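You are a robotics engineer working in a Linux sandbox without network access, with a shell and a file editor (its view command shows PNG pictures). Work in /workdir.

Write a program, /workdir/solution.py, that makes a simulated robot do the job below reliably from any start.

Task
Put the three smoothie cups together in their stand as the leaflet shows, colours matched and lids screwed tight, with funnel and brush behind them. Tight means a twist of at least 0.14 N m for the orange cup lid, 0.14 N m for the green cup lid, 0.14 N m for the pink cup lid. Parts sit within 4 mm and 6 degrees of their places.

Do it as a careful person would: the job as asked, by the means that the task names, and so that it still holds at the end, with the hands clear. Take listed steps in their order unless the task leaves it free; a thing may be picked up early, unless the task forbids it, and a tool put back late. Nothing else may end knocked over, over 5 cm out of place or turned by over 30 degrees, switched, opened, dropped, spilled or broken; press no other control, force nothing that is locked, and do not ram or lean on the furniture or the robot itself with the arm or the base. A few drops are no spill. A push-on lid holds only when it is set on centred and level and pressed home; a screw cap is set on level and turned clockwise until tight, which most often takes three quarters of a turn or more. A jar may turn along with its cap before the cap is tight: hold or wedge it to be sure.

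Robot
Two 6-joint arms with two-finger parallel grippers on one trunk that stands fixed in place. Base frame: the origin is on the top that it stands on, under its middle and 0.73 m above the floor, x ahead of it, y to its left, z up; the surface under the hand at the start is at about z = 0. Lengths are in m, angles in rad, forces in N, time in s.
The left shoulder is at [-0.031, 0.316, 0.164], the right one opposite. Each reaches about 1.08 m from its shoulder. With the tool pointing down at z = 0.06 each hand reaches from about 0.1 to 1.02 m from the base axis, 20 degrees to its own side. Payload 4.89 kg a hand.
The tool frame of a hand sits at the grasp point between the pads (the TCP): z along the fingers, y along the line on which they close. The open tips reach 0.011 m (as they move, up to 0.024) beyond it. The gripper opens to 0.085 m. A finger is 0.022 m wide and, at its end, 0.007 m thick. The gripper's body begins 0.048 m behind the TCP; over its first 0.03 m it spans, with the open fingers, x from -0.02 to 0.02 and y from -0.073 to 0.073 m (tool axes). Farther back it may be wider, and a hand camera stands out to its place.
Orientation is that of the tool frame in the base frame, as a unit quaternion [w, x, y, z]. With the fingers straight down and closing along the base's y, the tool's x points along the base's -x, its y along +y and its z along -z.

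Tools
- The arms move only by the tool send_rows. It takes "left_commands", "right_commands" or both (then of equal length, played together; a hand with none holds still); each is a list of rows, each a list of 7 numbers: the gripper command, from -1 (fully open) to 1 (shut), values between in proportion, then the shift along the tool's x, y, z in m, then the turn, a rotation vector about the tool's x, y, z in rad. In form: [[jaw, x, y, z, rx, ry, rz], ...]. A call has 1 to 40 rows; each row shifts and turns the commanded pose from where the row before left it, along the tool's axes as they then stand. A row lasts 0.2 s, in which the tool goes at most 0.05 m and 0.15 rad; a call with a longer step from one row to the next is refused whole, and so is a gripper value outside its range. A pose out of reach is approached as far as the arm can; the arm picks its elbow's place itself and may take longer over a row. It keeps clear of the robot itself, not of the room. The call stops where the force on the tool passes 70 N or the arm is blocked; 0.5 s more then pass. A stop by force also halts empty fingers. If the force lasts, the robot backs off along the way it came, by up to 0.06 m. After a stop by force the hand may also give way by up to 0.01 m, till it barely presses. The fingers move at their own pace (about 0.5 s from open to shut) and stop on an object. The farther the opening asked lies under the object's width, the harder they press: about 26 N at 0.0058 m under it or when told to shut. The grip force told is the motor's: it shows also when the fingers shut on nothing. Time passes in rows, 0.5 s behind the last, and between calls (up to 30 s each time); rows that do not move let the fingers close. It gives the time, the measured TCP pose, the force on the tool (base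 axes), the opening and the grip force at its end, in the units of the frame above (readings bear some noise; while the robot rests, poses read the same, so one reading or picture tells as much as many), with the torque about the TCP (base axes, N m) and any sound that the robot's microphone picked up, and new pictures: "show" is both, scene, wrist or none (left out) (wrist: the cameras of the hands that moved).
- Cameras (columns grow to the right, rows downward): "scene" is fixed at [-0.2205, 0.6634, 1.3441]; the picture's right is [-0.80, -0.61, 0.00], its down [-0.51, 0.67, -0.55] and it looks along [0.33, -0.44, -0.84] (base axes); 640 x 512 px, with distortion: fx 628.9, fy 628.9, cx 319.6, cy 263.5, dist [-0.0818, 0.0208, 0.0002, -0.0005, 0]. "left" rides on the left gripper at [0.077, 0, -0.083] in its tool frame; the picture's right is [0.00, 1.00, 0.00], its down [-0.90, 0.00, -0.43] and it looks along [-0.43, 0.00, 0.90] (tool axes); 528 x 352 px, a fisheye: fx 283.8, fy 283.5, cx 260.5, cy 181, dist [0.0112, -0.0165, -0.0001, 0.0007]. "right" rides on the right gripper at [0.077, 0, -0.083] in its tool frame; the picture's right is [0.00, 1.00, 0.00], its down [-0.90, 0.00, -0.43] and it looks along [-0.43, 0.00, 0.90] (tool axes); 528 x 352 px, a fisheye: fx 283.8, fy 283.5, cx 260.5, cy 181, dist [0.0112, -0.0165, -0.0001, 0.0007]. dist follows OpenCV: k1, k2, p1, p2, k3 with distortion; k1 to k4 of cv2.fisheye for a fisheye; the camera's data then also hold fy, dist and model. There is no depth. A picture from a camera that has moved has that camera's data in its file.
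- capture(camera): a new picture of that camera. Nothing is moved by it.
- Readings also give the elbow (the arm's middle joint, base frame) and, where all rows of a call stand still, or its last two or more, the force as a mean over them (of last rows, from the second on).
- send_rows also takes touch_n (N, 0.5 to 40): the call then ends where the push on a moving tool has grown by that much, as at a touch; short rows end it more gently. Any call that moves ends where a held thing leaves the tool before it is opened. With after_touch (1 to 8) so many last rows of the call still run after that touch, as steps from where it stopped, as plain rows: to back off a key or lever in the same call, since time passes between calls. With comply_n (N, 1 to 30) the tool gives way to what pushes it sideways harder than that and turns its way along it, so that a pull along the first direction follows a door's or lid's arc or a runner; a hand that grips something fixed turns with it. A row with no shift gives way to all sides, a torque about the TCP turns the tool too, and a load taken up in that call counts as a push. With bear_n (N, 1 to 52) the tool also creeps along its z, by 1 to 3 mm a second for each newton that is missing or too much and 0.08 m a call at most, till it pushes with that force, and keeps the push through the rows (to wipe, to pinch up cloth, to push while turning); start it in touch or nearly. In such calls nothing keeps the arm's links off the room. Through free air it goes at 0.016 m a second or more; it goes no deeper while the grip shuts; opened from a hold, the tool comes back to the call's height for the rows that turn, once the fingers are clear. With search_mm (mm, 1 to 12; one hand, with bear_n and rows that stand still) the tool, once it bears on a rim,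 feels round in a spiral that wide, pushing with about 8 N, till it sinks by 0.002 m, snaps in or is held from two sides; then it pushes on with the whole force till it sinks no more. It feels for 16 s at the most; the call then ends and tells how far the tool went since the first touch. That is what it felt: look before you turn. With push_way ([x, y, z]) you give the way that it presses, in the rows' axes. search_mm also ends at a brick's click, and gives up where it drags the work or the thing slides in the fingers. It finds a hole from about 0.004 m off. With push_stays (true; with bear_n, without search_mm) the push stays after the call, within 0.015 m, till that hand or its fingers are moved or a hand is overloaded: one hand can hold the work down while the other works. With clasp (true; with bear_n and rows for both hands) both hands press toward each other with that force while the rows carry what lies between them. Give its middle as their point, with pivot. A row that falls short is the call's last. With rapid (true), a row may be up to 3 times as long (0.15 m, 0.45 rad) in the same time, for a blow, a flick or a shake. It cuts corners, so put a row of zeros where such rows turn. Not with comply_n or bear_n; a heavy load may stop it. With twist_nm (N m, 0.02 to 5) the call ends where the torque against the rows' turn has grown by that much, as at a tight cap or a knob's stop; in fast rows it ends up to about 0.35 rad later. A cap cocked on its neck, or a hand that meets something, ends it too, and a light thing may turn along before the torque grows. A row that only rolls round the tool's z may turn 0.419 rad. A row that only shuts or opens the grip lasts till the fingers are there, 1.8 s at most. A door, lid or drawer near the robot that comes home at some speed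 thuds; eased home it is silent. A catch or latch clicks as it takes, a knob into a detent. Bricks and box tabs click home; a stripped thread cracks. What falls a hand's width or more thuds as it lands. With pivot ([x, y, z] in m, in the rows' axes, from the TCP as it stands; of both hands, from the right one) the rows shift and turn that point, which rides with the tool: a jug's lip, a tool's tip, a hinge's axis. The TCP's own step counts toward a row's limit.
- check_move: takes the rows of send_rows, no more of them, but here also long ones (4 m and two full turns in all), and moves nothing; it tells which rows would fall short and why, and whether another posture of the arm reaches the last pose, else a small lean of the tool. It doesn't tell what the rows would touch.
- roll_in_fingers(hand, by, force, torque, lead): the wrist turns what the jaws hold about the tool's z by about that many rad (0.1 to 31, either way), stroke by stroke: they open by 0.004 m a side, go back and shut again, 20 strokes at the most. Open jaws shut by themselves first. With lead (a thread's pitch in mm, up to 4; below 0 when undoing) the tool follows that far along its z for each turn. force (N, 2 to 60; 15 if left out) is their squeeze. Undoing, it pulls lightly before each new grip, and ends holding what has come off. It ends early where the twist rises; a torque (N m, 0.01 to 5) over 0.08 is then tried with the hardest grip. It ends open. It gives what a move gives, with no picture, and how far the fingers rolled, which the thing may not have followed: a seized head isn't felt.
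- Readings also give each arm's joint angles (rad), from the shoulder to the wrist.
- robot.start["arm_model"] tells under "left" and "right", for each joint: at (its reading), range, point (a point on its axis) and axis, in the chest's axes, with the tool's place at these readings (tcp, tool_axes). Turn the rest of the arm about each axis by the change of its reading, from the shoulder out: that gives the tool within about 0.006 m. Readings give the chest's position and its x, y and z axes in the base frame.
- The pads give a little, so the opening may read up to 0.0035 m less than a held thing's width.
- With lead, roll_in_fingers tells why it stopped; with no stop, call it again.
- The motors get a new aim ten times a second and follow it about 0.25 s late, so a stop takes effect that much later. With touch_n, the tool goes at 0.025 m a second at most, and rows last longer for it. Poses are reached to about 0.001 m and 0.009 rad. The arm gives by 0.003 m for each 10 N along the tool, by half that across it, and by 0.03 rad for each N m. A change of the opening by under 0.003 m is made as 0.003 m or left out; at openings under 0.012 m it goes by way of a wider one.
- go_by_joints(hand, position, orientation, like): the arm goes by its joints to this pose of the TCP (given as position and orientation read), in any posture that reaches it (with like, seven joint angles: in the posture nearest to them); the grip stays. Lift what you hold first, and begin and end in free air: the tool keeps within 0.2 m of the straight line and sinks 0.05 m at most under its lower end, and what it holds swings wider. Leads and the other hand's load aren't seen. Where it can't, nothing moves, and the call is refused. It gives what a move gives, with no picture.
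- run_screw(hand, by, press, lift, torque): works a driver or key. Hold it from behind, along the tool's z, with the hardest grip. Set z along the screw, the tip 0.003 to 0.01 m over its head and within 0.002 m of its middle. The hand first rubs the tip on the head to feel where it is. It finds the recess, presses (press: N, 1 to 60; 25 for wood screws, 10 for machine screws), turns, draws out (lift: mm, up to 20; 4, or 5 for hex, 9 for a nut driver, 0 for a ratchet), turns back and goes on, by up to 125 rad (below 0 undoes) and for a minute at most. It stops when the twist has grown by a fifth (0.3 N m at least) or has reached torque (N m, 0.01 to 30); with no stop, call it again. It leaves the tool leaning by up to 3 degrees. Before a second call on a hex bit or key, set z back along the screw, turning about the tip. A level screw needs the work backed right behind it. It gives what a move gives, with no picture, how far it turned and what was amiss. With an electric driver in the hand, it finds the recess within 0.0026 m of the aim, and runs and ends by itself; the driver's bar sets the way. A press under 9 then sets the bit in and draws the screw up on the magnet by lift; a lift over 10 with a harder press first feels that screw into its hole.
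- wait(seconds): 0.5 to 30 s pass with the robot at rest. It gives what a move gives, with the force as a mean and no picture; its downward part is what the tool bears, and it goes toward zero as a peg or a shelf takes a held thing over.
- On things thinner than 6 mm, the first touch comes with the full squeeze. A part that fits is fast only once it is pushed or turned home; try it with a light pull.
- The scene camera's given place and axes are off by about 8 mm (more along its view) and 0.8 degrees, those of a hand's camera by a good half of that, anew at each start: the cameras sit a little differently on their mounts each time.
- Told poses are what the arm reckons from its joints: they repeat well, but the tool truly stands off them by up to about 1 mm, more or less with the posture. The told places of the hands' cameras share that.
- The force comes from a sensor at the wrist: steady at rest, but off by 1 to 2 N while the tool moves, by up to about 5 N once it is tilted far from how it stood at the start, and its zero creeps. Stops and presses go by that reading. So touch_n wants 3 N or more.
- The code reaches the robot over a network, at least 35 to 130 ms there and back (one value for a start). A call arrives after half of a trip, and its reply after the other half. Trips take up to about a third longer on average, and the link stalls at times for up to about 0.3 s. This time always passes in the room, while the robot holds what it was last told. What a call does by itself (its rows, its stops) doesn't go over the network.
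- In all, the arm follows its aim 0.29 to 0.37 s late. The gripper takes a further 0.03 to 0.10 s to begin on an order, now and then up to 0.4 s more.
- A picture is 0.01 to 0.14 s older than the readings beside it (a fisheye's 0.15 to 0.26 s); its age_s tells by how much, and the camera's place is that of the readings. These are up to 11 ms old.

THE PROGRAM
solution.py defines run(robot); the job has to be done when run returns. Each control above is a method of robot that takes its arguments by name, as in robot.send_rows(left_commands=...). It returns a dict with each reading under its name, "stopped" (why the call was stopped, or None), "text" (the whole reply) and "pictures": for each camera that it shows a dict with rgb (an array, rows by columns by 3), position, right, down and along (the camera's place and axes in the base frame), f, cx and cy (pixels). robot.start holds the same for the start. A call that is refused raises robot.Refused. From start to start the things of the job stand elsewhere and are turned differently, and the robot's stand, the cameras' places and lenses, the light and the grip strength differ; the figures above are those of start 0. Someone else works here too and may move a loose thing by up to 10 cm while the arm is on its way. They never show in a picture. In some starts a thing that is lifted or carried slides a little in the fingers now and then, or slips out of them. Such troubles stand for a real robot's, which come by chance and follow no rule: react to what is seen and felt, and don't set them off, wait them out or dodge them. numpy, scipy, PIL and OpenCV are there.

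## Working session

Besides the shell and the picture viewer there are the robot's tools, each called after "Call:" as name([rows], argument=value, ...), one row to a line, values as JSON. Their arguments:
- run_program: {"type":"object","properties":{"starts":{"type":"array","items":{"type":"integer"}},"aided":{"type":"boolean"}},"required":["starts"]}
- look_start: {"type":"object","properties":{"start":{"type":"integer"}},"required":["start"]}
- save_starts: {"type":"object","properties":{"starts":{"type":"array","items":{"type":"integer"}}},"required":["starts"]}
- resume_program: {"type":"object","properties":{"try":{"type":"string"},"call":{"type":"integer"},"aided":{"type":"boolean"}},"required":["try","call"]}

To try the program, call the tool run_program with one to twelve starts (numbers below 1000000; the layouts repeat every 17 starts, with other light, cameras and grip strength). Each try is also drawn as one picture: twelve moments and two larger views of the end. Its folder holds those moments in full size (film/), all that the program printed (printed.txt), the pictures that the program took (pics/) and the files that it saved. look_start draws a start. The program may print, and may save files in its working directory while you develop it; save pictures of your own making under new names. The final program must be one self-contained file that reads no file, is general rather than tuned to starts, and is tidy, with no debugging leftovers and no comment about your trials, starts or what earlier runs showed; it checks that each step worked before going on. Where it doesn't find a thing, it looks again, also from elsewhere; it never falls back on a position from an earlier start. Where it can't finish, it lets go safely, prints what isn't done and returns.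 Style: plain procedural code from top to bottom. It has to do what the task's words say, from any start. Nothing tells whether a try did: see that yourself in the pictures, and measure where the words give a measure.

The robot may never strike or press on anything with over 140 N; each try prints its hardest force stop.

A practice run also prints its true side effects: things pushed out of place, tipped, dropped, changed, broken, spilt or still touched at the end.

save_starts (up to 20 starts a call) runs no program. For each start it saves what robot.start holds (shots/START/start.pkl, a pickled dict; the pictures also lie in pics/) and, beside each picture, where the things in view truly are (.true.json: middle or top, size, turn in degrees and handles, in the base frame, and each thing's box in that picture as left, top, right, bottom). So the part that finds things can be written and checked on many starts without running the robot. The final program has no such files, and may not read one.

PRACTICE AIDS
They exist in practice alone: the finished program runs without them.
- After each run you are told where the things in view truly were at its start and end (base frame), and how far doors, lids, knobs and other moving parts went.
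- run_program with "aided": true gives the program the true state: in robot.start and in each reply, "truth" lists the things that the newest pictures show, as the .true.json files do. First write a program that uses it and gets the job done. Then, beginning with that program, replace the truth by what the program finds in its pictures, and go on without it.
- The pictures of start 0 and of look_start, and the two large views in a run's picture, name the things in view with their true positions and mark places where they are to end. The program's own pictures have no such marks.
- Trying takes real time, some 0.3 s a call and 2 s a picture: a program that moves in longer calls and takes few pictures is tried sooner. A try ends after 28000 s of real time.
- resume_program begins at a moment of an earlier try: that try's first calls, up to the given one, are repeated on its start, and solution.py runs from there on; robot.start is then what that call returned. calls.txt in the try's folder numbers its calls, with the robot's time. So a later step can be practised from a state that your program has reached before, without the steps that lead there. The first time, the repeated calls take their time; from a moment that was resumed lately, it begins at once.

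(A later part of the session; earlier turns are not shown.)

View /workdir/tmp/a.png

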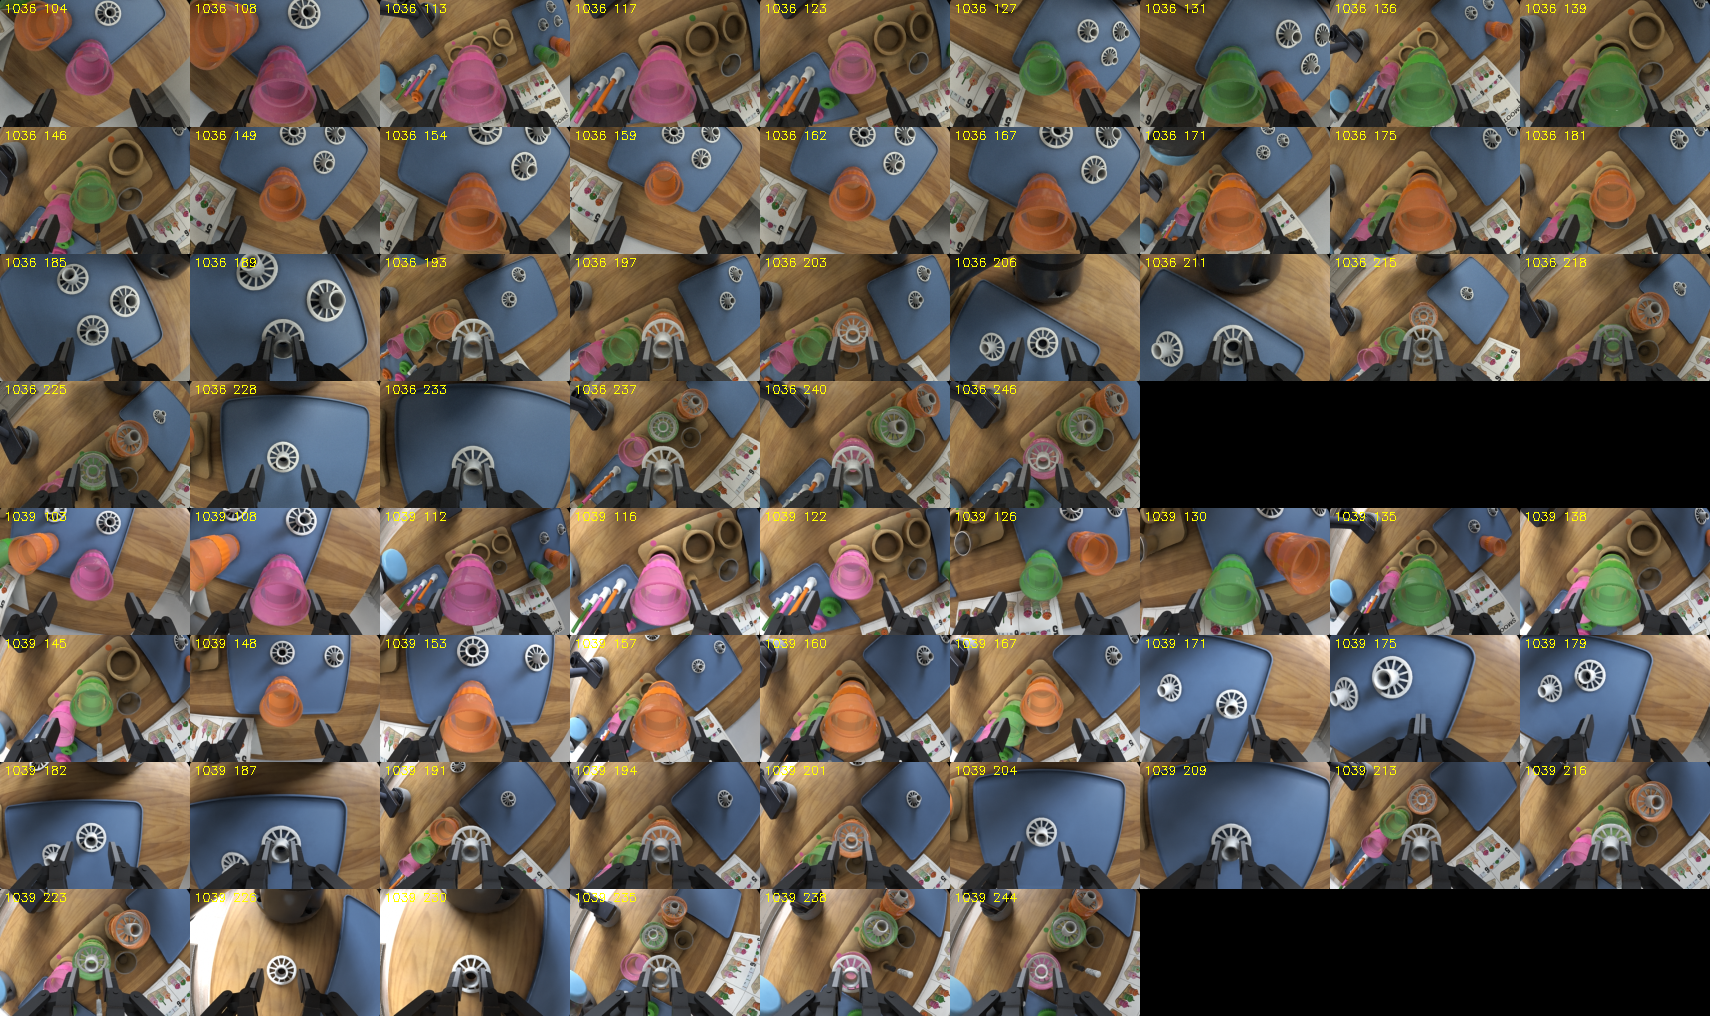

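View /workdir/tmp/b.png

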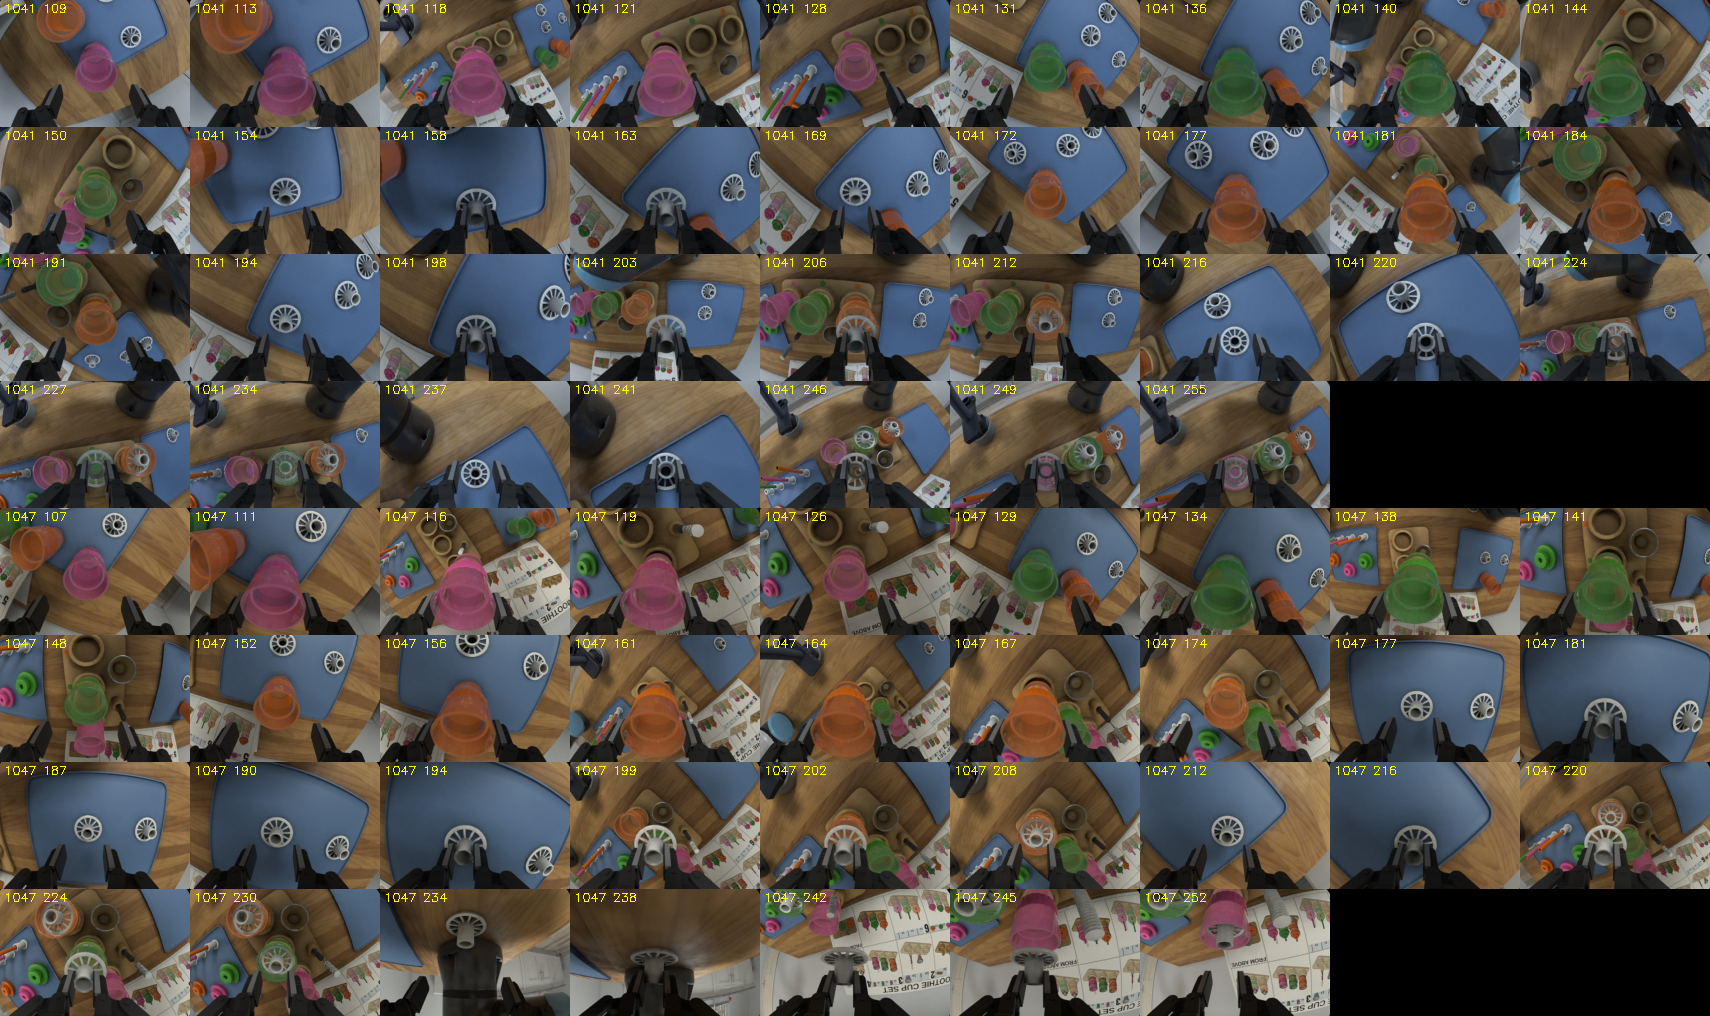

